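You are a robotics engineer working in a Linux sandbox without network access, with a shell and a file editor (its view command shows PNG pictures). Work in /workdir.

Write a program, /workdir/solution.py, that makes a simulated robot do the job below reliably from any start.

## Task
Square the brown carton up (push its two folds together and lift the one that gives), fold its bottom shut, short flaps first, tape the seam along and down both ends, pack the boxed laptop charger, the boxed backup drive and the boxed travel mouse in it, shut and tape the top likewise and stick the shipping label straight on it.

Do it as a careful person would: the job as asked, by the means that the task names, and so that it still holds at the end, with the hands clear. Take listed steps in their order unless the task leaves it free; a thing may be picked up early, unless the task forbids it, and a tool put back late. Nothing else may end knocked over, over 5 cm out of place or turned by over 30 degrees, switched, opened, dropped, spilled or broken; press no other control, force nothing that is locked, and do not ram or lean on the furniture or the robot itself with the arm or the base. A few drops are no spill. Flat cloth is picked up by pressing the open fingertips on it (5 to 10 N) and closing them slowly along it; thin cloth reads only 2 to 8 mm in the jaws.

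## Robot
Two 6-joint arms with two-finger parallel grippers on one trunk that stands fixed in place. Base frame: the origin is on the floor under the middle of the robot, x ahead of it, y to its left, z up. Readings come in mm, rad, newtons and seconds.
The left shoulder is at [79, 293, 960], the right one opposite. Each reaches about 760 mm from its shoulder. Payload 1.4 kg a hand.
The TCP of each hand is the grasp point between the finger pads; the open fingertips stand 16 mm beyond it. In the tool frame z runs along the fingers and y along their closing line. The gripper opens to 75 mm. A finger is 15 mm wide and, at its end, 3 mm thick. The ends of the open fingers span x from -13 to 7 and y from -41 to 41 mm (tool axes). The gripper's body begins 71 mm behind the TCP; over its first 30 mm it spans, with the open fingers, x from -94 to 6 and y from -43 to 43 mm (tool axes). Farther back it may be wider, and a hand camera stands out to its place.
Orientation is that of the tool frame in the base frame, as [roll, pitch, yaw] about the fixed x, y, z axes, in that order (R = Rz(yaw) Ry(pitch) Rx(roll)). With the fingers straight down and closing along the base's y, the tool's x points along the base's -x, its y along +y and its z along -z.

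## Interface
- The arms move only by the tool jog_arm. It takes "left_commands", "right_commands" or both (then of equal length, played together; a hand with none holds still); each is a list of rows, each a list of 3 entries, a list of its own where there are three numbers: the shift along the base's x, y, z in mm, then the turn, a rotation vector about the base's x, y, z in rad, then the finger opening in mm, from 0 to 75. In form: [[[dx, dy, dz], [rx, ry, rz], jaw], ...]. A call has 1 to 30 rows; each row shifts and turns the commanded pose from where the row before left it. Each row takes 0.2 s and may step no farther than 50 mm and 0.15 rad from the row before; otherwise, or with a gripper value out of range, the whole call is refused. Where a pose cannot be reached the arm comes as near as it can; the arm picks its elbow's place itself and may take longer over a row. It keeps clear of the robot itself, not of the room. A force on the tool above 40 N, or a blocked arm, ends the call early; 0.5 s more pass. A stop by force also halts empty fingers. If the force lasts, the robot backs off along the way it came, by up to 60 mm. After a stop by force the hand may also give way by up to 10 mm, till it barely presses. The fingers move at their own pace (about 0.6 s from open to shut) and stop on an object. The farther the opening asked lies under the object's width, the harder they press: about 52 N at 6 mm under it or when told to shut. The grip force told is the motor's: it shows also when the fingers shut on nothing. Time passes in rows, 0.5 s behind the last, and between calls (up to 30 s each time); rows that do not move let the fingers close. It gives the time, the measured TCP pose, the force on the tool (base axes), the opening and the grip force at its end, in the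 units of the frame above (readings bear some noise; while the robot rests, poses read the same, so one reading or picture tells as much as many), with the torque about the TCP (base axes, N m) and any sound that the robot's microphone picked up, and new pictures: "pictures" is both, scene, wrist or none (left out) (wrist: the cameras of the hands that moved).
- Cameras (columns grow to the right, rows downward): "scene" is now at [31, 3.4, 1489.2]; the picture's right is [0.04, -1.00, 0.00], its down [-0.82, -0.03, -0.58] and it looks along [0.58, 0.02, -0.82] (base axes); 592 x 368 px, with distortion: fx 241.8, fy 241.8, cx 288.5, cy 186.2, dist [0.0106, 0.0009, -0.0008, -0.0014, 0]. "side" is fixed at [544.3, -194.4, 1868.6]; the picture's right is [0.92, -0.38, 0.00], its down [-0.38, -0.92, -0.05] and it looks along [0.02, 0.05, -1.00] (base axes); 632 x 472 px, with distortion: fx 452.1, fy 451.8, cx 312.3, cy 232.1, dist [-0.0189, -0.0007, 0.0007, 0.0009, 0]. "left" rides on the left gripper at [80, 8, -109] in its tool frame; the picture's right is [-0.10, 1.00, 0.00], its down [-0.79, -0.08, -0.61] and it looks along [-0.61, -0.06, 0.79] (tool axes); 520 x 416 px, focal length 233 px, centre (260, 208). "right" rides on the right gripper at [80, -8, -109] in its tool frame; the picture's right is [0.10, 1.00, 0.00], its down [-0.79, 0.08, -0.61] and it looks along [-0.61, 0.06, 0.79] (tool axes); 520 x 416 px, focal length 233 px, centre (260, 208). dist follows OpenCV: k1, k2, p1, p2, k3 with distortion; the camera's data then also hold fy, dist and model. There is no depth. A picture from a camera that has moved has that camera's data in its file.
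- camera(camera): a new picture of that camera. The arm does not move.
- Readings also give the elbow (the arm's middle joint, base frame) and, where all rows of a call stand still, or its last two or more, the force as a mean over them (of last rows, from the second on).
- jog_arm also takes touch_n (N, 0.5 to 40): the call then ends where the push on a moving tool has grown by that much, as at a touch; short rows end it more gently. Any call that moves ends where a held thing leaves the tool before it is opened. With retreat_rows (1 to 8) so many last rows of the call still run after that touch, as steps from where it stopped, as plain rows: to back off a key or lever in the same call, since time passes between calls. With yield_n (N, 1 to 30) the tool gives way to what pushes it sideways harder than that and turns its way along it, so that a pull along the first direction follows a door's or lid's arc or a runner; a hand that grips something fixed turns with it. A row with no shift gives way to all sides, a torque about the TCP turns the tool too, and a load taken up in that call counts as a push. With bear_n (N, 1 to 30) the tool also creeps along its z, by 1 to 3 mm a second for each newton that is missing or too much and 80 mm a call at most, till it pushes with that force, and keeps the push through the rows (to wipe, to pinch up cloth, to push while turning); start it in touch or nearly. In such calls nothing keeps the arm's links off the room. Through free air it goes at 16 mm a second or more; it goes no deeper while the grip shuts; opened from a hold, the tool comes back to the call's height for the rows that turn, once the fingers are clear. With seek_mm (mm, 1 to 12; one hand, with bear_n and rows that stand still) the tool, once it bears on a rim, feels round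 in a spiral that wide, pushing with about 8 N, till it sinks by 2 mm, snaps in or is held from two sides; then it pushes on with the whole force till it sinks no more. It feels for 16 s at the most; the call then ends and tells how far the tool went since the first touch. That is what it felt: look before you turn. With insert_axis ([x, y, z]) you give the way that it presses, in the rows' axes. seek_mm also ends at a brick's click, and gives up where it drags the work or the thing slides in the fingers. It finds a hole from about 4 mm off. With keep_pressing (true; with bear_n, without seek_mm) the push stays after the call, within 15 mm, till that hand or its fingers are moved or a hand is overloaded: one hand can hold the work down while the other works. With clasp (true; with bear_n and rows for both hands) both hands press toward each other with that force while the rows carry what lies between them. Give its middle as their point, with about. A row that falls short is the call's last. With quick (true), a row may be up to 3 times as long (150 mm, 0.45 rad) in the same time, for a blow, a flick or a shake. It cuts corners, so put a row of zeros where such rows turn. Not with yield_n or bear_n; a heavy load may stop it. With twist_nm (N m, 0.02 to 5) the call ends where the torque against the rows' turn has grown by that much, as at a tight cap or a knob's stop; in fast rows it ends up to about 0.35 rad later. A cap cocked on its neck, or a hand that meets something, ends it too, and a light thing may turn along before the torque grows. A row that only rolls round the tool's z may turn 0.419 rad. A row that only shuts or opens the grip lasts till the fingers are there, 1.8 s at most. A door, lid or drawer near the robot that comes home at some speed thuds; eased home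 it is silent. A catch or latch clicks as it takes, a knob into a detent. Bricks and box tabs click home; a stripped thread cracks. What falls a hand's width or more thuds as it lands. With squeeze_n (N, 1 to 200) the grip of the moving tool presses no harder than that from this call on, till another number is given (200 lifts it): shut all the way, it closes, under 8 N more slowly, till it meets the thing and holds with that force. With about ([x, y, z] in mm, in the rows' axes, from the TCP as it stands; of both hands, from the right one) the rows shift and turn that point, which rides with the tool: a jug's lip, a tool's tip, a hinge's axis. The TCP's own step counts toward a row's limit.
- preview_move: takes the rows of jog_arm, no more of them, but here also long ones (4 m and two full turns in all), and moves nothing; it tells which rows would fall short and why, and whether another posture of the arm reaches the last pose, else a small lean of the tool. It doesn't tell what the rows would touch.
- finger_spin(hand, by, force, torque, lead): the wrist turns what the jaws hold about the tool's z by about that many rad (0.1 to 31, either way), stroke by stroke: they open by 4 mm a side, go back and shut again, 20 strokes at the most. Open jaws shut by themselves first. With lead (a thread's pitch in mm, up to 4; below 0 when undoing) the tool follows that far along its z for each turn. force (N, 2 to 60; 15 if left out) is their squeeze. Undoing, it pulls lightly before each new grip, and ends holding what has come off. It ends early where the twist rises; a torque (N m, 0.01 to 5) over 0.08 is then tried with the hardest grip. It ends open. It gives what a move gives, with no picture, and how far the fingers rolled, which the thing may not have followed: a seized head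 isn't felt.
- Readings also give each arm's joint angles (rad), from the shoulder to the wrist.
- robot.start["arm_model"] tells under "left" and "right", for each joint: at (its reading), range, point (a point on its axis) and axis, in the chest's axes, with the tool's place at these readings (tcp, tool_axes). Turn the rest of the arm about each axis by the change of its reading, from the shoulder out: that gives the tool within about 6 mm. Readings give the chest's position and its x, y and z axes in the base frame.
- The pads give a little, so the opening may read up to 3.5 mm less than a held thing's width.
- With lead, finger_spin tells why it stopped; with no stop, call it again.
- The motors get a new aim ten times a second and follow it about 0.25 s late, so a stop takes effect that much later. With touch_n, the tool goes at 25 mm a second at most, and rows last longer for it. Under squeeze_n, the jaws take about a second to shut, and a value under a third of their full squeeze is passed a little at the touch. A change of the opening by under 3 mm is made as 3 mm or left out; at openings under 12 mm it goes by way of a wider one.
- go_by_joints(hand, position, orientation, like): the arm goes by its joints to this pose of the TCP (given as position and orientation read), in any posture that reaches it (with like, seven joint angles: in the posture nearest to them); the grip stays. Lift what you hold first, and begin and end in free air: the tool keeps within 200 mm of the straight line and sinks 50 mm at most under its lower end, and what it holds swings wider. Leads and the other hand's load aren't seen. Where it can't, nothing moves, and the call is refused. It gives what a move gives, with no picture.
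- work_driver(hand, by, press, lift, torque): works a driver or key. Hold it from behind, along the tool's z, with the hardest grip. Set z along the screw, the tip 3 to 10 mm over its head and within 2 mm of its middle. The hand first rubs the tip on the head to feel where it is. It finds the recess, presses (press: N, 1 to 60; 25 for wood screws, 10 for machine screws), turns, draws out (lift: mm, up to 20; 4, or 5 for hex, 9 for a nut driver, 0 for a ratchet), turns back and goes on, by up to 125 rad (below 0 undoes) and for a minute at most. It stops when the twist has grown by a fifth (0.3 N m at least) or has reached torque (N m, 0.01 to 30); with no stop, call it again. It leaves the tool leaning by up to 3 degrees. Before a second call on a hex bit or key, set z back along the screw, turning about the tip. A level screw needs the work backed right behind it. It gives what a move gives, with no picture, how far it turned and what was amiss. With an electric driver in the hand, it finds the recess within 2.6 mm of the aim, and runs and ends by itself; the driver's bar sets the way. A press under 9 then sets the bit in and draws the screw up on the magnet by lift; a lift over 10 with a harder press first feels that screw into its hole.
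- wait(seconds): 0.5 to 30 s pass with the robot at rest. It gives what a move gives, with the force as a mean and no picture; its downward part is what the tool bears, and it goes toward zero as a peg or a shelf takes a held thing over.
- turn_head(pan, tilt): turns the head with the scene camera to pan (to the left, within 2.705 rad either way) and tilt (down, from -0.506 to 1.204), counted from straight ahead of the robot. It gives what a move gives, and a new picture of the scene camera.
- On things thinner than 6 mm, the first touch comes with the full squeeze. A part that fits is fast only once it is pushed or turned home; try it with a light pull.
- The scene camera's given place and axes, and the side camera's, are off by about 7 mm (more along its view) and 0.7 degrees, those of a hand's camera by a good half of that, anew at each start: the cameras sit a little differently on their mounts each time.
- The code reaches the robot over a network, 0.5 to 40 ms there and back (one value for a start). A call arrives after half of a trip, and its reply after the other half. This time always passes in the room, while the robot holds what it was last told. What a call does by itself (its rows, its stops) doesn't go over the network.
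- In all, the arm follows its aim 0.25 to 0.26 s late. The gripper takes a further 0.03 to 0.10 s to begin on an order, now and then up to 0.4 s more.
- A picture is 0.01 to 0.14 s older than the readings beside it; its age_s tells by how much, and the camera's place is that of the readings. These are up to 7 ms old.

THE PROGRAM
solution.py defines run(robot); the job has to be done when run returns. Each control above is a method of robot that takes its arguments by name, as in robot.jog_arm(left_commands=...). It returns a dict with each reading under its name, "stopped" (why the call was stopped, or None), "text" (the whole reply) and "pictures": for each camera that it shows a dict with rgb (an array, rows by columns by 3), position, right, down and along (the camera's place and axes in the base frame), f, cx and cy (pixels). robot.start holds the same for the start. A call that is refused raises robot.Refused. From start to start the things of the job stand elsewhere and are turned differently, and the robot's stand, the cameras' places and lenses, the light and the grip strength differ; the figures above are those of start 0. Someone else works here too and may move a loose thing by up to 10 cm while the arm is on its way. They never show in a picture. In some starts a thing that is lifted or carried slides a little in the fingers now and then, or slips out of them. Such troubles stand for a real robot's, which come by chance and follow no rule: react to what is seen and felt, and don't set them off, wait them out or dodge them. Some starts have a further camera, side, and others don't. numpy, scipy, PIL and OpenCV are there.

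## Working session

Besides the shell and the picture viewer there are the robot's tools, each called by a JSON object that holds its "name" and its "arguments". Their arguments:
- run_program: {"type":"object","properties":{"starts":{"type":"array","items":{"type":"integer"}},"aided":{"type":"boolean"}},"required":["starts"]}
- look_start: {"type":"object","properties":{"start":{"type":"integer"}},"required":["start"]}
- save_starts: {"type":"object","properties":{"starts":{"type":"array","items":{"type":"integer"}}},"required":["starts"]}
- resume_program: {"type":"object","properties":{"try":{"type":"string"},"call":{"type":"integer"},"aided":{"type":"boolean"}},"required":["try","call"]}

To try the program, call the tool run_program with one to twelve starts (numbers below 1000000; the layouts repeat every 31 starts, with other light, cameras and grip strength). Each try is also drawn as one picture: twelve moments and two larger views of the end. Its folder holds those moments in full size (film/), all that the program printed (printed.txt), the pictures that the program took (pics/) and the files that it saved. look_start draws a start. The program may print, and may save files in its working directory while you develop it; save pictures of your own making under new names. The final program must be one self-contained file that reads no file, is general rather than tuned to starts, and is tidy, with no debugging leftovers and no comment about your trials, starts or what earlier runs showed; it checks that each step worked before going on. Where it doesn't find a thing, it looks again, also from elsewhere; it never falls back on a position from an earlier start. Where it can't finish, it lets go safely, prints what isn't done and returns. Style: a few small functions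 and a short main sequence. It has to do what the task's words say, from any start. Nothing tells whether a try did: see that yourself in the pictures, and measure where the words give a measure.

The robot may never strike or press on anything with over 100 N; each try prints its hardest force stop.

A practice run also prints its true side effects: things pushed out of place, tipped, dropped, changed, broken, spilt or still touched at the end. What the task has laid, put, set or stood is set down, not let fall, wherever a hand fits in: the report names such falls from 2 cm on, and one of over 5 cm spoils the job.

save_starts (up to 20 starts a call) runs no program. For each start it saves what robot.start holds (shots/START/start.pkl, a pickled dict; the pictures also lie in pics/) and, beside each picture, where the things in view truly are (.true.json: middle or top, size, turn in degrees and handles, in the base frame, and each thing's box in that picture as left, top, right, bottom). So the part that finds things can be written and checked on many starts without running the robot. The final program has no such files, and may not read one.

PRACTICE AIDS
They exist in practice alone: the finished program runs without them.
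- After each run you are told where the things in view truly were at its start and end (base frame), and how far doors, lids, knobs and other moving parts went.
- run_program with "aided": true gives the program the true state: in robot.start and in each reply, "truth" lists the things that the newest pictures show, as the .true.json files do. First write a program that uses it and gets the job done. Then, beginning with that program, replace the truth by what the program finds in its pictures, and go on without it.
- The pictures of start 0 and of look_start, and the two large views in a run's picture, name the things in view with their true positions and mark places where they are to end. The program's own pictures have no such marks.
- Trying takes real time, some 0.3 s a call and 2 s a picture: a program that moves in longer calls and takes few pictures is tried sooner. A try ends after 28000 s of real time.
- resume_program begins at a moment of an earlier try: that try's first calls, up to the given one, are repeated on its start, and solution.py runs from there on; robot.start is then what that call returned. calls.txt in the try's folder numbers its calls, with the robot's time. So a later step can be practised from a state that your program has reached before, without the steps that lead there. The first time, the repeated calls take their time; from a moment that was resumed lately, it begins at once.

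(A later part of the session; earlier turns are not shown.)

```bash
cd /workdir; cat src/66_tape.py src/60_gun.py
```

```text
# ---------------------------------------------------------------- taping

END_WALL, TAPE_DOWN = LONG / 2 + BOARD + 12, -47.0
ROLLER_PUSH, WALL_HOLD = 6.0, 27.0
UPRIGHT_POSTURES = [[-30, 7, 121, -14, 62, -12], [-38, -6, 134, -20, 70, -8], [-44, -16, 142, -22, 60, -12]]


def roller_aim(bot, along, height, tilt, force=ZERO):
    """The gun upright over the seam, its roller's axis so far along the carton and over its top.

    At tilt 0 the gun points straight down; with a negative tilt its handle leads the way.
    """
    pose = bot.belief['carton']
    ahead = level(pose[2])
    x, y = mix(-Z, ahead, tilt), mix(-ahead, -Z, tilt)
    point = on_bench(pose, rim(bot) + BOARD / 2 + height) + along * ahead
    return Aim(point, np.column_stack([x, y, np.cross(x, y)]) @ WORK_GRASP, None, force, WORK_GRASP.T @ (ROLLER - HANDLE))


def gun_tilt(along, height):
    return np.interp(along, [-100, 0, 100], [18 if height < 0 else 10, 0, -57])


def gun_outline(aim):
    return tcp_of(aim) + gun_load(WORK_GRASP, HANDLE).bulk @ aim.tool.T


def gun_walls(aim):
    """The held gun as obstacles."""
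    axes = aim.tool @ WORK_GRASP.T
    parts = [(np.mean(part, 1), np.ptp(part, 1) / 2) for part in GUN_PARTS]
    return [(*faces(slab('red', tcp_of(aim) + axes @ (middle - HANDLE - half * Z), *(axes * half * [1, 1, 2]).T)), False)
            for middle, half in parts]


class Roller:
    """Steers the gun's roller over the carton; lead makes up for the arm's lag, shift for the carton's place."""

    def __init__(self, bot):
        self.bot, self.shift, self.lead = bot, ZERO, ZERO

    def aim(self, along, height, tilt, force):
        aim = roller_aim(self.bot, along, height, tilt, force)
        return aim._replace(point=aim.point + self.shift + self.lead)

    def to(self, along, height, out=ZERO, push=ROLLER_PUSH, within=20):
        """Bring the roller to a place; out is the normal of the face that it presses on."""
        bot = self.bot
        for gain in (0.6, 0.6, 0.4, 0.3, 0.3, 0.3):
            self.lead = self.lead - (self.lead @ out) * out
            aim = self.aim(along, height, gun_tilt(along, height), -push * out)
            bot.move(6, right=aim)
            miss = bot.where('right', aim.at).point - aim.point + self.lead
            m = level(bot.belief['carton'][2]); F = np.array([m, np.cross(m, Z), Z])  # DEV
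            bot.note(along, height, 'miss', *[np.round(F @ v).astype(int) for v in (miss, self.lead, self.shift, bot.force('right'))])
            if abs(miss @ out) > 14 or np.linalg.norm(miss) > 30:
                raise Trouble('the roller has left its track')
            self.shift = self.shift + 0.7 * (miss @ out) * out
            self.lead = np.clip(self.lead - gain * miss, -25, 25)
            if np.linalg.norm(miss) < within:
                return
        if np.linalg.norm(miss) > within + 8:
            raise Trouble('the roller does not come to its place')

    def lay(self, places, out, rips, ease_off=True):
        """Roll through places on a face; the tape is heard to rip off its roll as it sticks."""
        self.bot.heard.clear()
        for place, push in [(places[0], 3), *product(places, [ROLLER_PUSH])] + [(places[-1], 3)] * ease_off:
            self.to(*place, out, push)
        self.bot.note('heard', self.bot.heard)
        if self.bot.heard.count('rip') < rips:
            raise Trouble('the tape does not stick')

    def cut(self, out):
        """Tilt the gun on the far end till its blade parts the tape."""
        self.bot.heard.clear()
        for tilt in (-50, -44, -39, -35, -31):
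            self.bot.move(6, right=self.aim(END_WALL, TAPE_DOWN, tilt, -ROLLER_PUSH * out))
            if 'snap' in self.bot.heard:
                self.bot.move(10, right=[self.aim(END_WALL + off, TAPE_DOWN, tilt, ZERO) for off, tilt in ((8, tilt), (30, -57))])
                return
        raise Trouble('the tape is not cut')


def hold_beside_seam(bot):
    """Move the left hand off the seam, to press on the far flap out of the gun's way."""
    heading = bot.belief['carton'][2]
    passes = [roller_aim(bot, along, 13, gun_tilt(along, 13)) for along in (-30, 20, 60, 100)]
    passes += [roller_aim(bot, END_WALL + off, height, tilt) for off, height, tilt in
               ((0, 0, -57), (0, TAPE_DOWN, -57), (0, TAPE_DOWN, -35), (30, TAPE_DOWN, -57))]
    spots = (Aim(on_flap(bot, FAR, 90, 18, along, 2), reaching(heading - off, slope, roll), 0)
             for along in (35, 55, 15) for slope in (40, 30, 50) for off in (220, 210, 230, 200, 190) for roll in (-45, -90, 0))
    spot = choose(bot, 'left', ([spot] * len(passes) for spot in spots),
                  [scene_with(bot, {}, range(4)) + gun_walls(aim) for aim in passes], passes, 14)[0]
    withdraw(bot, 'left')
    bot.move(left=[spot._replace(point=spot.point + 70 * Z), spot._replace(point=spot.point + 10 * Z)])
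    bot.move(5, left=spot)
    bear_down(bot, 10)


def bear_down(bot, force):
    bot.move(left=bot.shifted('left', force=-force * Z))


def skimming(joints):
    """The hand turned as at these joint angles, at the height that keeps its gun just clear of the bench."""
    aim = aim_of('right', joints)
    return aim._replace(point=aim.point + (BENCH + 35 - gun_outline(aim)[:, 2].min()) * Z)


def gun_swing(bot):
    """Aims that carry the gun from its parking place to the carton's right end, and raise it upright on the way."""
    ends = gun_aim(inboard(bot, PARKING, 85), WORK_GRASP), roller_aim(bot, -160, 50 - rim(bot), 0)
    start, end = (inverse('right', tcp_of(aim), aim.tool)[0] for aim in ends)
    walls = obstacles(bot, ['gun'])
    ways = ([skimming(joints) for joints in [*np.linspace(start, upright, 7), *np.linspace(upright, end, 5)[1:]]]
            for upright in np.radians(UPRIGHT_POSTURES))
    way, least = best_of(ways, lambda aims: (clearance(gun_outline(aim), walls) for aim in aims[2:-1]), 20)
    bot.note('swing', round(least), way[6].point)
    return way


def hub_edges(bot):
    """The lower and the left edge of the red hub of the held gun, in the picture of the right hand's camera."""
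    _, _, boxes, _ = cv2.connectedComponentsWithStats(bot.snap('right').masks['red'][:100].astype(np.uint8))
    left, top, _, height, _ = max(boxes[1:], key=lambda box: box[4] * (box[1] == 0), default=boxes[0])
    return np.array([top + height, left])


def bring_gun(bot, tolerances):
    """Stand the gun off the carton's right end; if it has slid in the fingers by then, lay it down again."""
    park_gun(bot)
    grip_gun(bot, WORK_GRASP)
    hub = hub_edges(bot)
    bot.move(right=gun_swing(bot))
    bot.note('hub', hub, hub_edges(bot) - hub)
    if abs(hub_edges(bot) - hub).max() > next(tolerances):
        put_gun_by(bot)
        raise Trouble('the tape gun slides in the fingers')


def put_gun_by(bot):
    bot.move(hold=0, right=gun_swing(bot)[::-1])
    lay_gun(bot, WORK_GRASP, inboard(bot, PARKING, 85))


def take_gun_away(bot):
    above = BENCH + rim(bot) + 60 - bot.aims['right'].point[2]
    bot.move(right=[bot.shifted('right', above * Z, force=ZERO), roller_aim(bot, 0, 75, -10), roller_aim(bot, -150, 70, -5)])
    put_gun_by(bot)


def run_tape(bot):
    """While the left hand holds the long flaps, tape up the right end, along the seam and down the left end."""
    along, roller = level(bot.belief['carton'][2]), Roller(bot)
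    bot.move(15, right=[roller_aim(bot, -END_WALL - off, TAPE_DOWN, 18) for off in (28, 8)])
    bear_down(bot, WALL_HOLD)
    roller.to(-END_WALL - 6, TAPE_DOWN, within=5)
    roller.lay([(-END_WALL, height) for height in np.linspace(TAPE_DOWN, -13, 5)], -along, 2)
    roller.to(-END_WALL - 1, 8)
    bear_down(bot, 12)
    check_carton(bot)
    roller.shift = ZERO
    roller.to(-END_WALL + 5, 18, within=5)
    roller.to(-97, 18, within=6)
    roller.lead = roller.lead - (roller.lead @ along) * along
    roller.lay([(place, 13) for place in range(-95, -30, 10)], Z, 2)
    hold_beside_seam(bot)
    roller.lay([(place, 13) for place in range(-30, 91, 10)], Z, 4, ease_off=False)
    if all(succeeds(roller.to, 100, 13, Z, push) for push in (ROLLER_PUSH, 3)):
        roller.to(104, 17)
        roller.to(END_WALL - 2, 14, within=4)
    roller.to(END_WALL + 5, -4, within=4)
    bear_down(bot, WALL_HOLD)
    roller.lay([(END_WALL, height) for height in np.linspace(-10, TAPE_DOWN, 5)], along, 2)
    roller.cut(along)


def tape_once(bot):
    """Fetch the gun and tape the seam; tells whether the gun has stayed in the hand throughout."""
    persist(bot, 'gun', ['right'], bring_gun, iter((12, 12, 20, 30, 45, 60)), tries=6)
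    try:
        run_tape(bot)
        return True
    except Trouble:
        if bot.loads['right'].weight:
            raise
    bot.note('RETRY taping')
    bear_down(bot, 12)
    recover(bot, 'gun', ['right'])
    check_carton(bot)
    return False


def tape_seam(bot):
    try:
        if not any(tape_once(bot) for _ in range(3)):
            raise Trouble('the tape gun keeps slipping out')
    finally:
        withdraw(bot, 'left')
        go(bot, 'left', REST)
        if bot.loads['right'].weight and not succeeds(take_gun_away, bot):
            recover(bot, 'gun', ['right'])
    watch_carton(bot, [8, 8, 4, 1, 1, 1, 1, 1])


# ---------------------------------------------------------------- handling the tape gun

HANDLE, ROLLER, GUN_MIDDLE = np.array([[-106, -26.5, 0], [103, -60, 0], [-16, -6.5, 0]])
OVERTURNED_HANDLE = np.array([-135, 26.5, -6])
GUN_WEIGHT, GUN_PARTS = 4.5, (((-60, 118), (-74, 54), (-30, 30)), ((-192, -60), (-38, -15), (-17, 17)))
CARRY_GRASPS, WORK_GRASP = [reaching(0, slope) for slope in (80, 70, 60, 90, 50, 40)], reaching(0, 70, 180)
PARKING = np.array([425, -605, 32])


def handle_of(bot):
    """Where the gun is taken as it lies, in its own axes."""
    return HANDLE if bot.belief.shapes['gun'] is gun_shape else OVERTURNED_HANDLE


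def gun_aim(pose, grasp, lift=0.0, jaw=None, handle=HANDLE):
    """The hand round the handle of a gun that lies at pose."""
    axes = turn(Z, pose[2])
    return Aim(on_bench(pose, 29 + lift) + axes @ handle, axes @ grasp, jaw, at=ZERO)


def gun_load(grasp, handle):
    mirror, bulk = [1, -np.sign(handle[1]), 1], np.vstack([list(product(*part)) for part in GUN_PARTS])
    return Load(GUN_WEIGHT, (GUN_MIDDLE * mirror - handle) @ grasp, (bulk * mirror - handle) @ grasp)


def grip_gun(bot, grasp):
    handle = handle_of(bot)
    go(bot, 'right', gun_aim(bot.belief['gun'], grasp, 85, 60, handle))
    confirm(bot, 'gun', 'right')
    pose = bot.belief['gun']
    bot.homes.setdefault('gun', pose)
    bot.move(15, hold=0, right=gun_aim(pose, grasp, 40, None, handle))
    bot.move(10, options=GENTLY, right=gun_aim(pose, grasp, 0, None, handle))
    if not 17 < bot.grip('right', 0) < 27:
        raise Trouble('the tape gun is not in the hand')
    bot.belief.drop('gun')
    bot.loads['right'] = gun_load(grasp, handle)


def lay_gun(bot, grasp, pose):
    bot.move(20, right=gun_aim(pose, grasp, 35))
    bot.move(8, right=gun_aim(pose, grasp, 1))
    bot.loads['right'] = Load()
    bot.move(hold=2, right=gun_aim(pose, grasp))
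    bot.grip('right', 60)
    bot.belief.set('gun', pose, [4, 4, 3], gun_shape)
    bot.move(20, right=gun_aim(pose, grasp, 85))


def carry_grasp(bot, goals):
    """A grasp that suits the gun where it lies and at some goals."""
    poses = [bot.belief['gun'], *goals]
    plans = ([gun_aim(pose, grasp, lift, 60, handle_of(bot)) for pose in poses for lift in (0, 85)] for grasp in CARRY_GRASPS)
    return turn(Z, -poses[0][2]) @ choose(bot, 'right', plans, [obstacles(bot, ['gun'])], enough=10, needed=0)[0].tool


def spin_gun(bot):
    """Swing the gun's handle toward the robot with a fingertip; the gun pivots on its roll."""
    pose, handle = bot.belief['gun'], handle_of(bot)
    swing = np.clip(wrap(heading_of(on_bench(pose) - shoulder('right')) - pose[2]), -70, 70)
    steps = [(0, 10, 75), (0, 10, 28), *((share, 0, 28) for share in np.linspace(0, 1, 5)), (1, 10, 75)]

    def path(tool, lever, beside):
        return [Aim(on_bench(pose, up) + turn(Z, pose[2] + share * swing)
                    @ [-lever, handle[1] + np.sign(swing) * (beside + off), handle[2]], tool, 0) for share, off, up in steps]
    scenes = [obstacles(bot, ['gun']) + [(*faces(solid), True) for solid in bot.belief.shapes['gun'](pose + share * swing * Z)]
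              for share, _, _ in steps]
    aims = choose(bot, 'right', (path(*way) for way in product(TOOLS, (120, 85), (24, 34, 44))), scenes, enough=6, spare=25)
    go(bot, 'right', aims[0])
    bot.move(10, options=GENTLY, right=aims[1:])
    seek(bot, 'gun', ['right'])


def far_off(point):
    return np.linalg.norm((on_bench(point) - shoulder('right'))[:2]) > 615


def drag_gun(bot):
    """Pull the gun nearer: by the boss on its hub or, if it stands on edge, by the ends of its roller."""
    pose = bot.belief['gun']
    origin, u, w = placed(pose)
    if bot.belief.shapes['gun'] is on_edge_shape:
        tools = straddling(w, (140, 130, 150, 120, 160, 110), (0, 20, -20))
        holds = [Aim(origin + 75 * u - 2 * w + 147 * Z, tool, at=5 * Z) for tool in tools]
    else:
        holds = [Aim(origin + 55 * Z, reaching(heading_of(origin - shoulder('right')) + off, slope), at=np.array([7, 0, 9]))
                 for slope in (45, 38, 32, 26) for off in (0, -20, 20)]
    pulls = [np.clip(on_bench(place) - origin, -190, 190) for place in ((530, -530), (560, -590))]
    paths = ([backed(hold, 55, 75), hold, *(hold._replace(point=hold.point + shift) for shift in (pull / 2, pull, pull + 60 * Z))]
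             for pull in pulls for hold in holds)
    aims = choose(bot, 'right', paths, [obstacles(bot, ['gun'])], [bot.where('left')], enough=8, spare=10)
    go(bot, 'right', aims[0])
    bot.arrive('right', aims[1])
    if bot.grip('right', 0, 25) < 15:
        raise Trouble('the tape gun is not in the hand')
    bot.move(12, right=aims[2:4])
    bot.grip('right', 75)
    bot.move(15, right=aims[4])
    seek(bot, 'gun', ['right'])


def tip_gun(bot):
    """Push a gun that stands on edge over: onto its plate, unless it would then lie too far off."""
    pose = bot.belief['gun']
    origin, u, w = placed(pose)
    way = w if far_off(origin - 40 * w) and not far_off(origin + 80 * w) else -w
    walls = obstacles(bot, ['gun']) + [(*faces(slab('steel', origin + 70 * u + 90 * Z, 30 * u, 32 * w, 80 * Z)), False)]
    paths = ([Aim(origin - 8 * u + ahead * way + up * Z, tool, 0) for ahead, up in ((-50, 150), (-50, 98), (35, 98), (10, 170))]
             for tool in TOOLS)
    aims = choose(bot, 'right', paths, [walls + obstacles(bot, touched=['gun'])] * 2 + [walls] * 2, enough=10, spare=25)
    go(bot, 'right', aims[0])
    bot.move(10, options=GENTLY, right=aims[1:])
    seek(bot, 'gun', ['right'])


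def pick_gun(bot, *goals):
    """Take the gun up, after dragging or spinning it if it lies awkwardly; gives the grasp."""
    for _ in range(4):
        if succeeds(carry_grasp, bot, goals):
            break
        try:
            spin_gun(bot)
        except NoRoom:
            drag_gun(bot)
    grasp = carry_grasp(bot, goals)
    grip_gun(bot, grasp)
    bot.move(15, right=bot.shifted('right', 45 * Z))
    return grasp


def right_gun(bot):
    """Turn an overturned gun back: let it hang loosely by its handle, and swing the hand across it."""
    slope = np.arcsin(-pick_gun(bot)[2, 2])
    swing = [aim_of('right', np.array([-0.55, 0.45, 1.05, 1.47, np.pi / 2 + angle, np.pi / 2]))
             for angle in np.linspace(-min(slope, 1.4), 1.4, 7)]
    go(bot, 'right', swing[0])
    bot.grip('right', 0, 9)
    bot.move(right=swing[1:])
    bot.grip('right', 0)
    bot.loads['right'] = gun_load(WORK_GRASP, OVERTURNED_HANDLE * [1, -1, 0])
    place = inboard(bot, PARKING, 85)
    go(bot, 'right', gun_aim(place, WORK_GRASP, 80))
    lay_gun(bot, WORK_GRASP, place)
    seek(bot, 'gun', ['right'])


def move_gun(bot, goal):
    """Carry the gun to a pose, unless it lies there."""
    if bot.belief.shapes['gun'] is on_edge_shape and far_off(bot.belief['gun']):
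        with suppress(NoRoom):
            drag_gun(bot)
    if bot.belief.shapes['gun'] is on_edge_shape:
        tip_gun(bot)
    if bot.belief.shapes['gun'] is overturned_shape:
        right_gun(bot)
    if bot.belief.shapes['gun'] is not gun_shape:
        raise Trouble('the tape gun does not lie hub up')
    start = bot.belief['gun']
    if np.linalg.norm(np.r_[goal[:2] - start[:2], 2 * wrap(goal[2] - start[2])]) > 25:
        grasp = pick_gun(bot, goal)
        go(bot, 'right', gun_aim(goal, grasp, 60))
        lay_gun(bot, grasp, goal)


def park_gun(bot):
    """Lay the gun out of the carton's way, turned so that the hand can take it to work with it."""
    move_gun(bot, inboard(bot, PARKING, 85))


def return_gun(bot):
    move_gun(bot, bot.homes['gun'])
    confirm(bot, 'gun', 'right')
    go(bot, 'right', REST)
```

```bash
cd /workdir; tail -40 runs/155_start68/log.txt | cut -c1-220; cat tools/kit.py | head -150
```

```text
follow:727 523 l [ 429 -136  918] e [-2  1 -1] [0 0 0] F [ 1  1 10] g46 
follow:727 524 l [ 429 -136  910] e [-3  2  1] [0 0 0] F [-2  4 18] g42 
   # pressed [-1.1  1.7  1.3]
   > done 4 [ 415 -226  861] yaw -49.0 tilt 90  bbf=90.3 fbf=90.3 lbf=90.0 lw=89.9 rbf=90.0 
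MARK 4 fold the long bottom flaps call 314 t 525.2
go:952 531 r [ 345 -687  855] e [-4  1  1] [-1  0  1] F [-1  1  1] g60 
   # confirm gun 0.74 [ 423.1 -608.3   33.1] [ 425. -610.   30.]
   # fit confirm gun 0.80 [ 422.8 -608.6   31.7] 
grip_gun:1220 535 r [ 342 -682  813] e [-4  5  4] [0 0 1] F [0 1 2] g60 
grip_gun:1221 537 r [ 342 -685  773] e [-4  1  4] [-1  0  0] F [0 0 0] g60 
grip_gun:1222 539 r [ 343 -686  773] e [-3  0  4] [0 0 0] F [-1  2  1] g22 
   # swing 20 [ 518.3 -474.5  996.7]
bring_gun:2032 549 r [ 602 -313 1004] e [ 0 -2  8] [0 0 0] F [-2  1 -5] g22 
   # hub [ 55 133] [0 5]
run_tape:2053 553 r [ 543 -273  859] e [-5 -1 -2] [0 1 0] F [ 4 -2 -3] g22 
bear_down:1999 554 l [ 426 -134  903] e [-6  3 -6] [0 1 0] F [ 1 -1 28] g43 
   # -126.5 -47.0 miss [ 5 -3 -2] [0 0 0] [0 0 0] [-4  2 -3]
   # -126.5 -47.0 miss [-3  1  5] [-3  2  1] [0 0 0] [ 3 -3 -5]
   # -126.5 -47.0 miss [ 2 -1  2] [-1  1 -2] [0 0 0] [-3  0 -4]
   # -120.5 -47.0 miss [ 2  0 -4] [ 0  2 -2] [0 0 0] [-6  0 -3]
   # -120.5 -47.0 miss [3 1 0] [0 2 0] [1 0 0] [-6  0 -5]
   # -120.5 -38.5 miss [ 2  1 -1] [0 1 0] [3 0 0] [-7  1 -6]
   # -120.5 -30.0 miss [0 1 2] [0 1 1] [4 0 0] [-6 -1 -5]
   # -120.5 -21.5 miss [0 1 4] [0 0 0] [4 0 0] [-4 -1 -6]
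   # -120.5 -13.0 miss [1 1 2] [ 0  0 -2] [4 0 0] [-3  0 -6]
   # -120.5 -13.0 miss [-2 -1 -3] [ 0 -1 -4] [5 0 0] [-6  2 -3]
   # heard []
withdraw:1691 567 l [ 431 -138  924] e [-1 -1  0] [0 0 0] F [1 0 3] g43 
withdraw:1692 568 l [ 409 -113  978] e [ 0 -2 -3] [0 0 0] F [ 2 -1  1] g43 
go:952 573 l [ 440  297 1333] e [ 1 -3 -4] [0 1 0] F [0 1 0] g43 
take_gun_:2046 577 r [ 562 -288  983] e [0 0 4] [ 0  0 -1] F [-2  1 -7] g22 
   # swing 20 [ 518.3 -474.5  996.7]
put_gun_b:2040 587 r [ 353 -681  797] e [1 1 8] [-1 -2  1] F [-2  3 -4] g22 
lay_gun:1229 588 r [ 350 -681  811] e [1 2 7] [ 0 -1  1] F [-2  2 -3] g22 
lay_gun:1230 590 r [ 353 -680  783] e [ 3  4 13] [ 1 -3  0] F [-1  1 -1] g22 
lay_gun:1232 591 r [ 351 -680  779] e [ 1  4 10] [ 0 -2  0] F [-1  0  1] g22 
lay_gun:1233 592 r [ 347 -683  775] e [-2  1  6] [ 0 -1  0] F [-1  1  0] g60 
lay_gun:1235 594 r [ 347 -679  852] e [-2  4 -2] [0 0 0] F [-1  0 -2] g60 
FAILED Trouble('the tape does not stick') [('steps', 147), ('tape_seam', 2094), ('<genexpr>', 2094), ('tape_once', 2080), ('run_tape', 2056), ('lay', 1969)]
   >  [ 389 -199  861] yaw -50.0 tilt 90   
"dev harness: logging, truth, checkpoints"
import sys,os,glob,pickle,time,traceback
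sys.path[:0]=['/workdir/build']
import job
from job import *
np.set_printoptions(precision=1,suppress=True,linewidth=200)
def log(*a):
    with open('log.txt','a') as f: print(*a,file=f)
I=lambda v:np.round(v).astype(int)
class Proxy:
    def __init__(s,robot): s.r=robot;s.start=robot.start;s.Refused=robot.Refused;s.said=set();s.calls=0;s.truth={};s.seen=set();s.note(robot.start)
    def note(s,r):
        if r.get('truth'): s.seen={t['name'] for t in r['truth']}
        for t in r.get('truth') or []: s.truth[t['name']]=t
    def __getattr__(s,n):
        def f(**k):
            r=getattr(s.r,n)(**k);s.calls+=1;s.note(r)
            for l in r.get('text','').split('\n'):
                if any(w in l.lower() for w in('sound','heard','microphone')) and l.strip()!='heard: rip': log('   ~',l[:150])
                elif n=='jog_arm' and not re.match(r'(time|left_|right_|chest|head pan|heard|$)',l) and l[:40] not in s.said: s.said.add(l[:40]);log('   ?',l[:500])
            return r
        return f
class Dev(Bot):
    heard=[];rested=None;gauge=0
    def play(s,stages,hold,**k):
        steps=stages[0]
        try: Bot.play(s,stages,hold,**k)
        except Trouble as e: log('  TROUBLE',str(e)[:100],[l[:400] for l in s.reply['text'].split('\n') if 'reach' in l],[I(s.where(h).point) for h in steps]);raise
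        fr=[f for f in traceback.extract_stack() if f.name not in('play','move','travel','grip')][-1]
        for h in steps if fr.name not in('to','roll_over') else ():
            a=s.aims[h];w=s.where(h,a.at);q,m=inverse(h,tcp_of(a),a.tool)
            log('%s:%d'%(fr.name[:9],fr.lineno),'%.0f'%s.reply['time'],h[0],I(w.point),'e',I(w.point-a.point),I(np.degrees(rotvec(w.tool@a.tool.T))),'F',I(s.force(h)),'g%.0f'%s.gap(h),'!!%d'%m if m<3 else '')
    def miss(s):
        T=s.robot.truth;w=[T.get('brown carton '+n) for n in('left wall','right wall')]
        if None in w or not w[0]['name'] in s.robot.seen or not w[1]['name'] in s.robot.seen: return ''
        a,c=[np.array(x['centre']) for x in w];p=s.belief['carton'];e=p[:2]+s.gauge-(a+c)[:2]/2
        return 'ERR along %.1f across %.1f yaw %.1f'%(e@level(p[2])[:2],e@level(p[2]-90)[:2],wrap(p[2]-heading_of(a-c),180))
    def errs(s): return errs(s.belief,{k:v for k,v in s.robot.truth.items()})
    def snap(s,c):
        v=Bot.snap(s,c);return v
    def mark(s,name):
        s.reply=s.robot.wait(seconds=0.5);d={k:v for k,v in s.__dict__.items() if k not in('robot','reply','rested')}
        pickle.dump((d,s.robot.calls,s.robot.truth,[s.reply[h+'_position'] for h in HANDS]),open('mark_%.1f.pkl'%s.reply['time'],'wb'));log('MARK',name,'call',s.robot.calls,'t',s.reply['time'])
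    def show(s,tag='',cam='side'):
        r=s.robot.camera(camera=cam if cam in s.robot.start['pictures'] or s.has_side else 'scene');T=s.robot.truth;t=T.get('brown carton')
        if t: log('   >',tag,I(t['centre']),'yaw',t['yaw'],'tilt',t.get('tilt'),'old'*('brown carton' not in s.robot.seen),' '.join('%s=%s'%(''.join(w[0] for w in n.split()[2:]),t['now']) for n,t in sorted(T.items()) if 'now' in t and n in s.robot.seen and 'back wall' not in n and 'right wall' not in n and abs(t['now'])>1.5),[n for n in s.robot.seen if 'tape' in n and n!='red tape gun'] or '')
def fix(b): b.__dict__.setdefault('fixtures',[(*faces(leaflet_space(b.belief,b.edge[0])),False)])
BORROW=[]
def begin(robot):
    p=Proxy(robot);st=robot.start
    if st['time']>0:
        found=[]
        for f in sorted(glob.glob('/workdir/runs/*/mark_*.pkl'))[::-1]:
            dt=abs(float(f.split('mark_')[1][:-4])-st['time'])
            if dt<.35:
                d,n,T,pos=pickle.load(open(f,'rb'));found.append((dt+max(np.abs(np.array(x)-st[h+'_position']).max() for h,x in zip(HANDS,pos)),len(found),f,d,n,T))
        if found and min(found)[0]<3:
            e,_,f,d,n,T=min(found)
            if e>.4:log('state mismatch',e,f)
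            b=Dev.__new__(Dev);b.__dict__.update(d);b.loads={h:Load(*l) for h,l in b.loads.items()};b.__dict__.setdefault('homes',{});b.__dict__.setdefault('adrift',set());b.robot=p;b.reply=st;fix(b);p.calls=n;p.truth={**T,**p.truth};return b
        if BORROW:
            d,n,T,pos=pickle.load(open(sorted(glob.glob('/workdir/runs/%s/mark_*.pkl'%BORROW[0]),key=lambda f:float(f.split('mark_')[1][:-4]))[BORROW[1]],'rb'))
            b=Dev.__new__(Dev);b.__dict__.update(d);b.loads={h:Load() for h in HANDS};b.robot=p;b.reply=st;fix(b);p.calls=BORROW[2];p.truth={**T,**p.truth}
            for h in HANDS: b.take_up(h);b.aims[h]=b.where(h);b.jaws[h]=b.gap(h)
            return b
        raise SystemExit('NO STATE %s %s %s'%(st['time'],st['left_position'],st['right_position']))
    b=Dev(p);b.has_side='side' in st['pictures'];return b
def describe(tool):
    heading, slope = heading_of(tool[:, 2]), np.degrees(np.arcsin(-tool[2, 2]))
    return round(heading), round(slope), round(heading_of((reaching(heading, slope).T @ tool)[:, 0]))
job.describe=describe;BOT=[];_refine=job.refine
def logged_refine(belief,views,reaches,names=None,rough=False):
    r=_refine(belief,views,reaches,names,rough)
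    if BOT and not rough:
        f=sys._getframe(1);n=f.f_locals.get('name','carton');who=f.f_code.co_name;who=f.f_back.f_code.co_name if who=='refit' else who
        if who=='pin_down': pass
        elif who=='survey': log('   # fits',{k:round(float(v),2) for k,v in r.items()})
        else: log('   # fit',who,n,'%.2f'%r[n],belief[n],BOT[0].miss() if n=='carton' and len(belief[n])==8 else '')
    return r
job.refine=logged_refine
def note(s,*a): log('   #',*a)
Dev.note=note
def truths(T):
    o={}
    for n,k in(('charger','boxed laptop charger'),('drive','boxed backup drive'),('mouse','boxed travel mouse'),('feeder','shipping label'),('carton','brown carton')):
        if k in T:o[n]=np.r_[T[k]['centre'][:2],T[k]['yaw']]
    if 'red tape gun' in T:t=T['red tape gun'];o['gun']=np.r_[(t['centre']+38.5*level(t['yaw'])+9.5*level(t['yaw']+90))[:2],t['yaw']]
    return o
def errs(belief,T):
    s=''
    for n,t in truths(T).items():
        if n in belief.slots:
            e=belief[n][:3]-t;e[2]=wrap(e[2],360 if n in('gun','feeder') else 180);s+=' %s %s'%(n[:2],e)
    return s
def pin(b):
    "shift the belief's gauge onto the truth (dev only)"
    T=truths(b.robot.truth);d=np.mean([T[n][:2]-b.belief[n][:2] for n in ITEMS],0);B=b.belief
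    b.gauge=d;log('pinned',d)

def guard(f):
    def run(robot):
        b=begin(robot);BOT[:]=[b]
        try: f(b)
        except Exception as e:
            fr=traceback.extract_tb(e.__traceback__);log('FAILED',repr(e)[:150],[(x.name,x.lineno) for x in fr[2:8]]);b.show()
    return run
class DryRobot:
    "kinematic stand-in: goes exactly where it is told"
    Refused=RuntimeError
    def __init__(s,b): s.b=b;s.truth={};s.seen=set();s.calls=0;s.t=0;s.start=dict(pictures={})
    def reply(s,**k):
        r=dict(time=s.t,stopped=None,text='')
        for h in HANDS:
            p,R=s.b.sent[h];r.update({h+'_position':p,h+'_orientation':Rotation.from_matrix(R).as_euler('xyz'),h+'_joint angles':np.insert(inverse(h,p,R)[0],2,0),h+'_finger_gap':max(s.b.jaws[h],s.gap),h+'_contact_force':ZERO})
        return r
    gap=2.5
    def jog_arm(s,**k): s.t+=.5+.2*len(k.get('left_commands',k.get('right_commands')));return s.reply()
    wait=reply
    def go_by_joints(s,**k): return s.reply()
def dry(run,name=-1):
    "state of a checkpoint with a kinematic robot; pictures are skipped"
    f=sorted(glob.glob('/workdir/runs/%s*/mark_*.pkl'%run),key=lambda f:float(f.split('mark_')[1][:-4]))[name];d,n,T,pos=pickle.load(open(f,'rb'))
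    b=Dev.__new__(Dev);b.__dict__.update(d);b.loads={h:Load(*l) for h,l in b.loads.items()};b.adrift=set();fix(b);b.robot=DryRobot(b);b.robot.truth=T;b.reply=b.robot.reply();b.show=b.mark=lambda *a:None;b.snap=lambda c:None;b.miss=lambda:''
    BOT[:]=[];job.refine=lambda bel,v,r,names=None,rough=False:dict.fromkeys(bel.shapes,.6);job.stands=lambda *a:False;b.follow=lambda h,aims:(b.move(10,**{h:aims}),ZERO)[1]
    os.chdir('/tmp');open('log.txt','w');return b
def why(hand,aim,jaw,walls,other=None):
    c,room=job.balls(hand,aim,jaw);R=job.RADII;o=[(2*room,'room%s'%I(np.degrees(inverse(hand,tcp_of(aim),aim.tool)[0])))]
    nm=lambda i:str(I(job.HAND_BALLS[i,:3])) if i<len(job.HAND_BALLS) else 'arm%d'%(i-len(job.HAND_BALLS))
    for k,(n,off,t) in enumerate(walls+job.FURNITURE):
        g=(c@n.T-off).max(1)-R;g=(g+2)/job.FROM_TIP if t else g;o.append((g.min(),'%s~w%d%s'%(nm(g.argmin()),k-len(walls),'t'*int(t))))
    if other is not None:
        G=cdist(c,other[0])-job.BERTHS-job.BERTHS[:,None];i,j=np.unravel_index(G.argmin(),G.shape);o.append((G.min(),nm(i)+'~other'+nm(j)))
    return min(o)
def explain(limit=8):
    "make choose print what binds"
    old=job.choose
    def choose(bot,hand,plans,scenes,beside=(None,),enough=25,needed=0,spare=0):
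        p=old(bot,hand,plans,scenes,beside,enough,-99,spare);mate=other_hand(hand);jaw=bot.jaws[hand];r=[]
        for k,(a,w,o) in enumerate(zip(p,cycle(scenes),cycle(beside))):
            jaw=jaw if a.jaw is None else a.jaw;e=why(hand,a,jaw,w,o and job.balls(mate,o,bot.jaws[mate] if o.jaw is None else o.jaw))
            if e[0]<limit:r.append('%d:%.0f %s'%(k,*e))
        print('  ',traceback.extract_stack()[-2].name,hand,describe(p[-1].tool),r);return p
    job.choose=choose

def steps(b,first=0,last=99):
    for k,(w,f) in list(enumerate(STEPS))[first:last+1]:
        f(b)
        if k==0 and b.robot.truth: pin(b)
        b.show('done %d'%k);b.mark('%d %s'%(k,w))
```

```bash
cd /workdir; for s in 69 71 72 73; do echo == $s; grep -E "^   # (-120.5|hub|heard)" runs/155_start$s/log.txt | head -10 | cut -c1-100; done; grep -E "fit .* carton" runs/155_start68/log.txt | tail -5 | cut -c1-200; ls runs/155_start68 runs/155_start68/film | head -40
```

```text
== 69
   # hub [  4 185] [0 0]
   # -120.5 -47.0 miss [ 3 -1 -3] [0 2 2] [0 0 0] [-6  1 -3]
   # -120.5 -47.0 miss [3 0 1] [0 3 3] [2 0 0] [-7  0 -4]
   # -120.5 -38.5 miss [ 2  3 -3] [0 3 3] [4 0 0] [-6  0 -5]
   # -120.5 -30.0 miss [1 3 2] [0 1 4] [5 0 0] [-7  1 -5]
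   # -120.5 -21.5 miss [0 1 1] [ 0 -1  3] [6 0 0] [-6 -1 -5]
   # -120.5 -13.0 miss [0 1 1] [ 0 -1  2] [6 0 0] [-5  1 -5]
   # -120.5 -13.0 miss [-2  2  1] [ 0 -2  2] [6 0 0] [-7  2 -3]
   # heard ['rip', 'rip', 'rip']
   # heard ['rip', 'rip', 'rip', 'rip']
== 71
   # hub [ 31 152] [2 0]
   # -120.5 -47.0 miss [-1 -1  1] [0 1 2] [0 0 0] [-5  2 -5]
   # -120.5 -47.0 miss [3 0 3] [0 2 2] [-1  0  0] [-6  0 -3]
   # -120.5 -38.5 miss [ 2  0 -4] [0 2 0] [1 0 0] [-6  0 -6]
   # -120.5 -30.0 miss [ 1  1 -1] [0 1 2] [3 0 0] [-6  1 -5]
   # -120.5 -21.5 miss [-1  1  5] [0 1 3] [3 0 0] [-4  0 -5]
   # -120.5 -13.0 miss [0 1 5] [0 0 0] [3 0 0] [-2 -1 -6]
   # -120.5 -13.0 miss [-3  1  3] [ 0 -1 -3] [3 0 0] [-1  0 -4]
   # heard ['rip', 'rip', 'rip']
   # heard ['rip', 'rip', 'rip', 'rip', 'rip']
== 72
   # hub [ 70 136] [ 1 -2]
   # -120.5 -47.0 miss [ 1  0 -2] [0 0 2] [0 0 0] [-6  1 -3]
   # -120.5 -47.0 miss [ 3  0 -1] [0 0 3] [1 0 0] [-8  1 -4]
   # -120.5 -38.5 miss [2 1 0] [0 0 4] [3 0 0] [-8  1 -5]
   # -120.5 -30.0 miss [0 1 0] [0 0 4] [4 0 0] [-6  0 -5]
   # -120.5 -21.5 miss [0 1 1] [ 0 -1  4] [4 0 0] [-6  0 -6]
   # -120.5 -13.0 miss [-1  0  3] [ 0 -1  3] [4 0 0] [-4  0 -4]
   # -120.5 -13.0 miss [-2  1  4] [ 0 -1  2] [4 0 0] [-2 -1 -5]
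   # heard ['rip', 'rip', 'rip']
   # heard ['rip', 'rip', 'rip', 'rip', 'rip']
== 73
   # hub [ 58 142] [ 0 -1]
   # -120.5 -47.0 miss [0 1 1] [0 2 3] [0 0 0] [-6  1 -3]
   # -120.5 -47.0 miss [1 1 1] [0 2 2] [0 0 0] [-5  0 -4]
   # -120.5 -38.5 miss [ 2  0 -3] [0 1 2] [1 0 0] [-6  0 -5]
   # -120.5 -30.0 miss [1 0 1] [0 1 4] [3 0 0] [-6  0 -7]
   # -120.5 -21.5 miss [0 1 3] [0 1 3] [3 0 0] [-5 -1 -6]
   # -120.5 -13.0 miss [1 1 1] [0 1 2] [4 0 0] [-4 -1 -6]
   # -120.5 -13.0 miss [-1  1 -2] [0 0 1] [4 0 0] [-3  0 -5]
   # heard ['rip', 'rip', 'rip']
   # heard ['rip', 'rip', 'rip', 'rip', 'rip']
   # fit glance carton 0.44 [ 467.  -175.3  131.6   -8.9   -0.6   41.3   -8.1   -8. ] ERR along -3.3 across -0.9 yaw 0.2
   # fit glance carton 0.51 [ 465.3 -170.4  129.9   -2.6   79.5   39.1   -1.    -8.7] ERR along -2.9 across -1.5 yaw 0.0
   # fit glance carton 0.45 [ 463.1 -168.6  129.1   -2.8   88.7   92.3   -1.5   -7.2] 
   # fit glance carton 0.68 [ 469.6 -166.1  133.3   -2.5   83.5   83.2   -2.1   40.7] ERR along -2.1 across -0.5 yaw 0.0
   # fit glance carton 0.66 [ 463.  -175.   131.1   -0.6   78.8   76.5   41.    33.6] ERR along -2.7 across -0.4 yaw -0.1
runs/155_start68:
calls.txt
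film
film.png
log.txt
mark_131.4.pkl
mark_305.6.pkl
mark_351.9.pkl
mark_444.9.pkl
mark_525.2.pkl
pics
printed.txt
solution.py

runs/155_start68/film:
00_0s.png
01_32s.png
02_80s.png
03_116s.png
04_162s.png
05_206s.png
06_296s.png
07_375s.png
08_418s.png
09_475s.png
10_533s.png
11_594s.png
```

```bash
cd /workdir; cat src/64_flaps.py
```

```text
# ---------------------------------------------------------------- folding flaps

LEFT_END, RIGHT_END, NEAR, FAR = range(4)
CREASING = (14, 27, 40, 58, 76, 60, 46)
LEANS = {'left': (80, 60, 50, 40, 30, 20, 10, 0), 'right': (-25, -15, -35, -5)}


def rim(bot):
    return bot.belief.shapes['carton'].args[0]


def hinge(bot, flap):
    return hinges(rim(bot), bot.belief['carton'])[flap]


def on_flap(bot, flap, angle, reach, along, off):
    """A point off the middle plane of an upper flap that is folded in by an angle."""
    middle, half, inward = hinge(bot, flap)
    return middle + along * unit(half) + reach * mix(Z, inward, angle) + off * mix(-inward, Z, angle)


def scene_with(bot, angles, touched=(), held=None):
    """The obstacles as they are once some flaps stand at other angles, without a flap that is held."""
    pose = bot.belief['carton']
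    pose[4 + np.array(list(angles), int)] = list(angles.values())
    return obstacles(bot, ['carton']) + [(*faces(solid), k // 2 in touched)
                                         for k, solid in enumerate(box_shape(rim(bot), pose)) if (k - 1) / 2 != held]


def believe_flaps(bot, angles):
    for flap, angle in angles.items():
        bot.belief.mean[bot.belief.slots['carton'][4 + flap]] = angle


def wall_pose(bot, flap):
    middle, half, _ = hinge(bot, flap)
    return [*middle[:2], heading_of(half)]


def carried(aim, start, goal):
    """An aim that rides with a thing from one pose on the bench to another."""
    spin = turn(Z, goal[2] - start[2])
    return aim._replace(point=on_bench(goal) + spin @ (aim.point - on_bench(start)), tool=spin @ aim.tool)


def believe_near_wall(bot, wall, skew):
    middle = on_bench(wall) + (SHORT + BOARD) / 2 * level(wall[2] - 90 + skew)
    bot.belief.mean[bot.belief.slots['carton'][:4]] = *middle[:2], wall[2], skew


def pinch_flap(bot, hand, flap, angles=(), reach=58, shared=2, others={}):
    """Pinch a long flap at the hand's own end and bear down; gives aims that swing it through some angles.

    The other hand stays where it is for the first few of the steps. It is then away, and other
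    flaps may be at other angles.
    """
    _, half, inward = hinge(bot, flap)
    own, now = SIDE[hand] * unit(half), bot.belief['carton'][4 + flap]
    angles = [now, now, *angles]

    def path(lean, side, place):
        aims = [Aim(on_flap(bot, flap, angle, reach, SIDE[hand] * place, 0),
                    frame(-mix(mix(Z, inward, angle), own, lean), side * own), 9, at=ZERO) for angle in angles]
        return [backed(aims[0], 65, 30), backed(aims[0], 0, 30), *aims[2:], slid_off(aims[-1], 14)]
    first, then = (scene_with(bot, changes, [flap, LEFT_END, RIGHT_END], flap) for changes in ({}, others))
    aims = choose(bot, hand, (path(lean, side, place) for place in (85, 75, 65, 55) for lean in LEANS[hand]
                              for side in (1, -1)), [first] * shared + [then] * len(angles),
                  [bot.where(other_hand(hand))] * shared + [None] * len(angles), 14)
    aims = approach(bot, hand, flap, aims)
    bot.move(12, **{hand: aims[:2]})
    if not 0.7 < bot.grip(hand, 0) < 8:
        raise Trouble('the flap is not in the fingers')
    bot.move(**{hand: bot.shifted(hand, force=-3 * Z)})
    return [aim._replace(jaw=None, force=-3 * Z) for aim in aims[2:-1]]


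def slid_off(aim, jaw=None):
    """The fingertips drawn back along the fingers; a hand that lies low raises its wrist meanwhile."""
    fingers = aim.tool[:, 2]
    return Aim(tcp_of(aim) + aim.tool @ TIP - 55 * fingers,
               turn(unit(np.cross(Z, fingers)), 20 * (fingers[2] > -0.4)) @ aim.tool, jaw)


def withdraw(bot, hand, jaw=None):
    """Ease off, open the jaws if told or else lift them, and draw the hand back."""
    lift = (0 if jaw else 15) * Z
    bot.move(8, hold=3 if jaw else 1, **{hand: bot.shifted(hand, lift, force=ZERO, jaw=jaw)})
    bot.move(15, **{hand: slid_off(bot.shifted(hand, lift))})


def flap_path(bot, hand, flap, angles, ways, tools, jaw=0, others={}, beside=(), rising=0, push=3):
    """Aims that swing a flap through some angles with a fingertip, by the clearest of the tools and ways.

    A way is the reach from the hinge and the place along it, for all angles or for each. With open
    jaws the flap stands between the fingers, and the outer finger pushes it. The last aim also has
    to suit the angles of other flaps, and later aims of the other hand, if these are given. The fingers
    get steeper by rising as the flap goes down.
    """
    inward, now = hinge(bot, flap)[2], bot.belief['carton'][4 + flap]
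    steps = [(now, 0, 30, 45 if jaw else 10), (now, 0, 25, 0), (now, 0, 4, 0)]
    steps += [(angle, k, 2, 0) for k, angle in enumerate(angles)]

    def path(tool, way):
        tip = TIP - jaw / 2 * Y * np.sign(inward @ tool[:, 1])
        reach, place, _ = np.broadcast_arrays(*way, angles)
        upright = unit(np.cross(Z, tool[:, 2]))
        return [Aim(on_flap(bot, flap, angle, reach[k], place[k], off) + lift * Z,
                    turn(upright, rising * np.clip(angle / 70, 0, 1)) @ tool, jaw,
                    push * (off == 2) * mix(inward, -Z, angle), tip) for angle, k, off, lift in steps]
    scenes = [scene_with(bot, {flap: step[0]}, [flap]) for step in steps[:-1]]
    scenes.append(scene_with(bot, {flap: angles[-1], **others}, range(max(flap, RIGHT_END) + 1 + (flap == NEAR))))
    paths = (aims + aims[-1:] * len(beside) for tool in tools for way in ways for aims in [path(tool, way)])
    return choose(bot, hand, paths, scenes + scenes[-1:] * len(beside),
                  [bot.where(other_hand(hand))] * len(steps) + list(beside), 20)[:len(steps)]


def approach(bot, hand, flap, aims):
    """Go to the first of some aims at a flap and look at the carton; gives the aims as they should then be."""
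    go(bot, hand, aims[0])
    before = wall_pose(bot, flap)
    check_carton(bot)
    return [carried(aim, before, wall_pose(bot, flap)) for aim in aims]


def check_carton(bot):
    glance(bot, CAMERAS, 'carton', [7, 7, 3, 2, 5, 5, 3, 3], (26, 18, 12, 7, 4))


def press_flap(bot, hand, flap, angles, *plan, **options):
    """Swing a short flap down, which squares the carton; if the tip is held up on the way, draw back and begin anew."""
    for _ in range(3):
        skew = bot.belief['carton'][3]
        believe_near_wall(bot, wall_pose(bot, NEAR), 0)
        aims = flap_path(bot, hand, flap, angles, *plan, **options)
        believe_near_wall(bot, wall_pose(bot, NEAR), skew)
        aims = approach(bot, hand, NEAR, aims)
        bot.move(10, **{hand: aims[:3]})
        miss = bot.follow(hand, aims[3:])
        bot.show(hand)
        if np.hypot(*miss[:2]) < 14 and -9 < miss[2] < 18:
            believe_near_wall(bot, wall_pose(bot, NEAR), 0)
            return believe_flaps(bot, {flap: angles[-1]})
        bot.note('RETRY press', flap, miss)
        withdraw(bot, hand)
    raise Trouble('a flap does not go down')


def straddling(closing, slopes, twists=(0,)):
    """Tool frames whose jaws close along a level direction."""
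    ahead = np.cross(closing, Z)
    return [frame(fingers, side * np.cross(turn(Z, twist) @ closing, fingers)) for twist in twists for slope in slopes
            for fingers in [turn(Z, twist) @ mix(ahead, -Z, slope)] for side in (1, -1)]


def draw_to(bot, place, aims):
    """Draw the carton to a place by the near flap, which the left hand holds; gives its aims as they are there."""
    wall = [*(on_bench(place) + (SHORT + BOARD) / 2 * level(place[2] + 90))[:2], place[2]]
    aims = [carried(aim, wall_pose(bot, NEAR), wall) for aim in aims]
    bot.move(6, 0.04, left=[bot.shifted('left', force=ZERO), aims[0]._replace(force=ZERO)])
    believe_near_wall(bot, wall, bot.belief['carton'][3])
    return aims


def stands(bot, flap):
    """Whether the head sees card where a flap would be if it stood upright."""
    view = bot.snap('scene')
    points = np.array([[on_flap(bot, flap, 0, reach, along, 0) for along in range(-40, 41, 10)] for reach in (45, 55, 65)])
    bot.note('stands', view.sample(view.masks['card'], points).mean())
    return view.sample(view.masks['card'], points).mean() > 0.5


def crease_right_flap(bot):
    """Turn the right end toward the right hand by the near flap, and crease it; tells whether it stays half folded.

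    The near flap is held clear of the short ones. A packed carton is heavy enough to have it bent out for good.
    """
    go(bot, 'right', REST)
    place = work_place(bot)
    turned = place + [-18, 20, -28]
    aims = draw_to(bot, turned, pinch_flap(bot, 'left', NEAR, (0, -12, -20, -8) if rim(bot) == UPRIGHT else (0, -4), 65, 3))
    bot.show('drawn')
    bot.move(8, left=aims[1:])
    bot.show('bent')
    believe_flaps(bot, {NEAR: -4})
    glance(bot, ['scene', 'left'], 'carton', [7, 7, 3, 8, 5, 5, 3, 3], (26, 18, 12, 7, 4))
    press_flap(bot, 'right', RIGHT_END, (22, 45, 70, 90), [((66, 61, 55, 50), (-54, -47, -40, -35))],
               [reaching(turned[2] - off, slope, roll) for slope in (60, 50) for off in range(10, 71, 10)
                for roll in range(0, 91, 15)], rising=12)
    bot.move(15, right=bot.shifted('right', 70 * Z - 50 * level(turned[2]), force=ZERO))
    believe_flaps(bot, {RIGHT_END: 42})
    go(bot, 'right', REST)
    draw_to(bot, place, aims)
    withdraw(bot, 'left', 30)
    go(bot, 'left', REST)
    believe_flaps(bot, {NEAR: -2})
    bot.show('free')
    if not stands(bot, RIGHT_END):
        return True
    believe_flaps(bot, {RIGHT_END: 0})
    watch_carton(bot, [15, 15, 8, 10, 5, 5, 5, 5])
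    return False


def shut_short_flaps(bot):
    """Fold the short flaps, each while the other hand holds the near flap; the right hand ends on both."""
    if not any(crease_right_flap(bot) for _ in range(3)):
        raise Trouble('a short flap does not crease')
    heading = bot.belief['carton'][2]
    bot.move(right=pinch_flap(bot, 'right', NEAR, (-7,))[0]._replace(force=-8 * Z))
    believe_flaps(bot, {NEAR: -6})
    press_flap(bot, 'left', LEFT_END, (22, 45, 70, 90), [((65, 61, 55, 45), (-52, -47, -40, -35))],
               [reaching(heading - off, slope, roll) for slope in (40, 45, 50) for off in (190, 200, 180, 210)
                for roll in (-90, 90, -60, 60)], push=4)
    withdraw(bot, 'right', 30)
    believe_flaps(bot, {NEAR: -2, RIGHT_END: 40})
    press_flap(bot, 'right', RIGHT_END, (52, 65, 78, 92), [((64, 66, 68, 68), s) for s in (-25, -30, -20, -15, -10)],
               straddling(level(heading), (70, 75, 65, 80, 85)), 75, {FAR: 40})
    withdraw(bot, 'left')
    bot.show('covered')


def set_crease(bot, flap, aims):
    """Hold a pinched long flap right in till its crease has set, and let it go half folded."""
    bot.move(hold=35, left=aims[0])
    bot.show('held')
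    bot.move(6, left=aims[1:])
    believe_flaps(bot, {flap: 38})
    withdraw(bot, 'left', 30)
    bot.show('creased')


def crease_far_flap(bot):
    """Fold the far flap over the short ones and draw the carton to its place by it; half folded, it keeps them down.

    While the flap is right in, the carton stands a little farther out, to keep the wrist off the robot's body.
    """
    aims, place = pinch_flap(bot, 'left', FAR, CREASING, shared=5), work_place(bot)
    bot.move(10, left=aims[:3])
    withdraw(bot, 'right')
    go(bot, 'right', REST)
    aims = [carried(aim, bot.belief['carton'], place + out * X) for aim, out in zip(aims[3:], (12, 18, 12, 0))]
    bot.move(6, left=aims[:2])
    set_crease(bot, FAR, aims[1:])
    bot.belief.mean[bot.belief.slots['carton'][:3]] = place
    believe_flaps(bot, {LEFT_END: 85, RIGHT_END: 85})


def crease_near_flap(bot):
    aims = draw_to(bot, work_place(bot), pinch_flap(bot, 'left', NEAR, CREASING))
    bot.move(10, left=aims[:5])
    set_crease(bot, NEAR, aims[4:])


def press_long_flaps(bot):
    """Press both half-folded long flaps down at once, with a fingertip on each; tells whether both bear the hand."""
    angles = (45, 56, 68, 80, 90)

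    def path(tool):
        edges = [on_flap(bot, flap, bot.belief['carton'][4 + flap], FLAP, 50, 0) for flap in (NEAR, FAR)]
        aims = [Aim(np.mean(edges, 0) + up * Z, tool, 75) for up in (50, 14, -8)]
        for angle in angles:
            near, far = (on_flap(bot, flap, angle, 55, 50, 2) for flap in (NEAR, FAR))
            aims.append(Aim((near + far) / 2, tool, min(75, np.linalg.norm(near - far)), (45 - angle) / 3.5 * Z))
        return aims
    tools = straddling(level(bot.belief['carton'][2] - 90), (50, 40, 60, 30), (0, 10, 20, -10))
    scenes = [scene_with(bot, {NEAR: angle, FAR: angle}, range(4)) for angle in (40, 40, 40, *angles)]
    hover = choose(bot, 'left', map(path, tools), scenes, enough=12)[0]
    go(bot, 'left', hover)
    check_carton(bot)
    aims = path(hover.tool)
    lead = bot.arrive('left', aims[1])
    bot.move(10, hold=0, left=aims[2]._replace(point=aims[2].point + lead))
    miss = bot.follow('left', aims[3:])
    bot.note('pressed', miss)
    if np.hypot(*miss[:2]) < 12 and -5 < miss[2] < 15:
        believe_flaps(bot, dict.fromkeys(range(4), 90))
        return True
    bot.note('RETRY press long')
    bot.move(10, left=aims[-2::-1])
    watch_carton(bot, [25, 25, 8, 1, 5, 5, 5, 5])
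    return False


def shut_long_flaps(bot):
    """Crease each long flap, then press both down; the left hand ends on them."""
    crease_far_flap(bot)
    for _ in range(3):
        crease_near_flap(bot)
        if press_long_flaps(bot):
            return
    raise Trouble('the long flaps do not go down')
```

```bash
cd /workdir; ls runs/155_start68/pics | tail -5; cat runs/155_start68/printed.txt | tail -5; grep -n "hub" runs/15[0-5]*/log.txt | cut -c1-100 | awk '{print $NF}' | head -0; grep -h "# hub" runs/155_*/log.txt
```

```text
362_right.png
363_right.json
363_right.png
389_side.json
389_side.png
   # hub [ 55 133] [0 5]
   # hub [  4 185] [0 0]
   # hub [  4 190] [ 2 -4]
   # hub [ 52 129] [1 0]
   # hub [ 31 152] [2 0]
   # hub [ 24 160] [2 1]
   # hub [ 70 136] [ 1 -2]
   # hub [ 69 138] [1 0]
   # hub [ 58 142] [ 0 -1]
   # hub [ 56 141] [1 0]
   # hub [ 41 148] [ 2 -1]
   # hub [ 43 145] [ 2 -1]
   # hub [ 18 176] [1 1]
   # hub [ 13 187] [ 0 -4]
   # hub [ 38 135] [ 1 -1]
```

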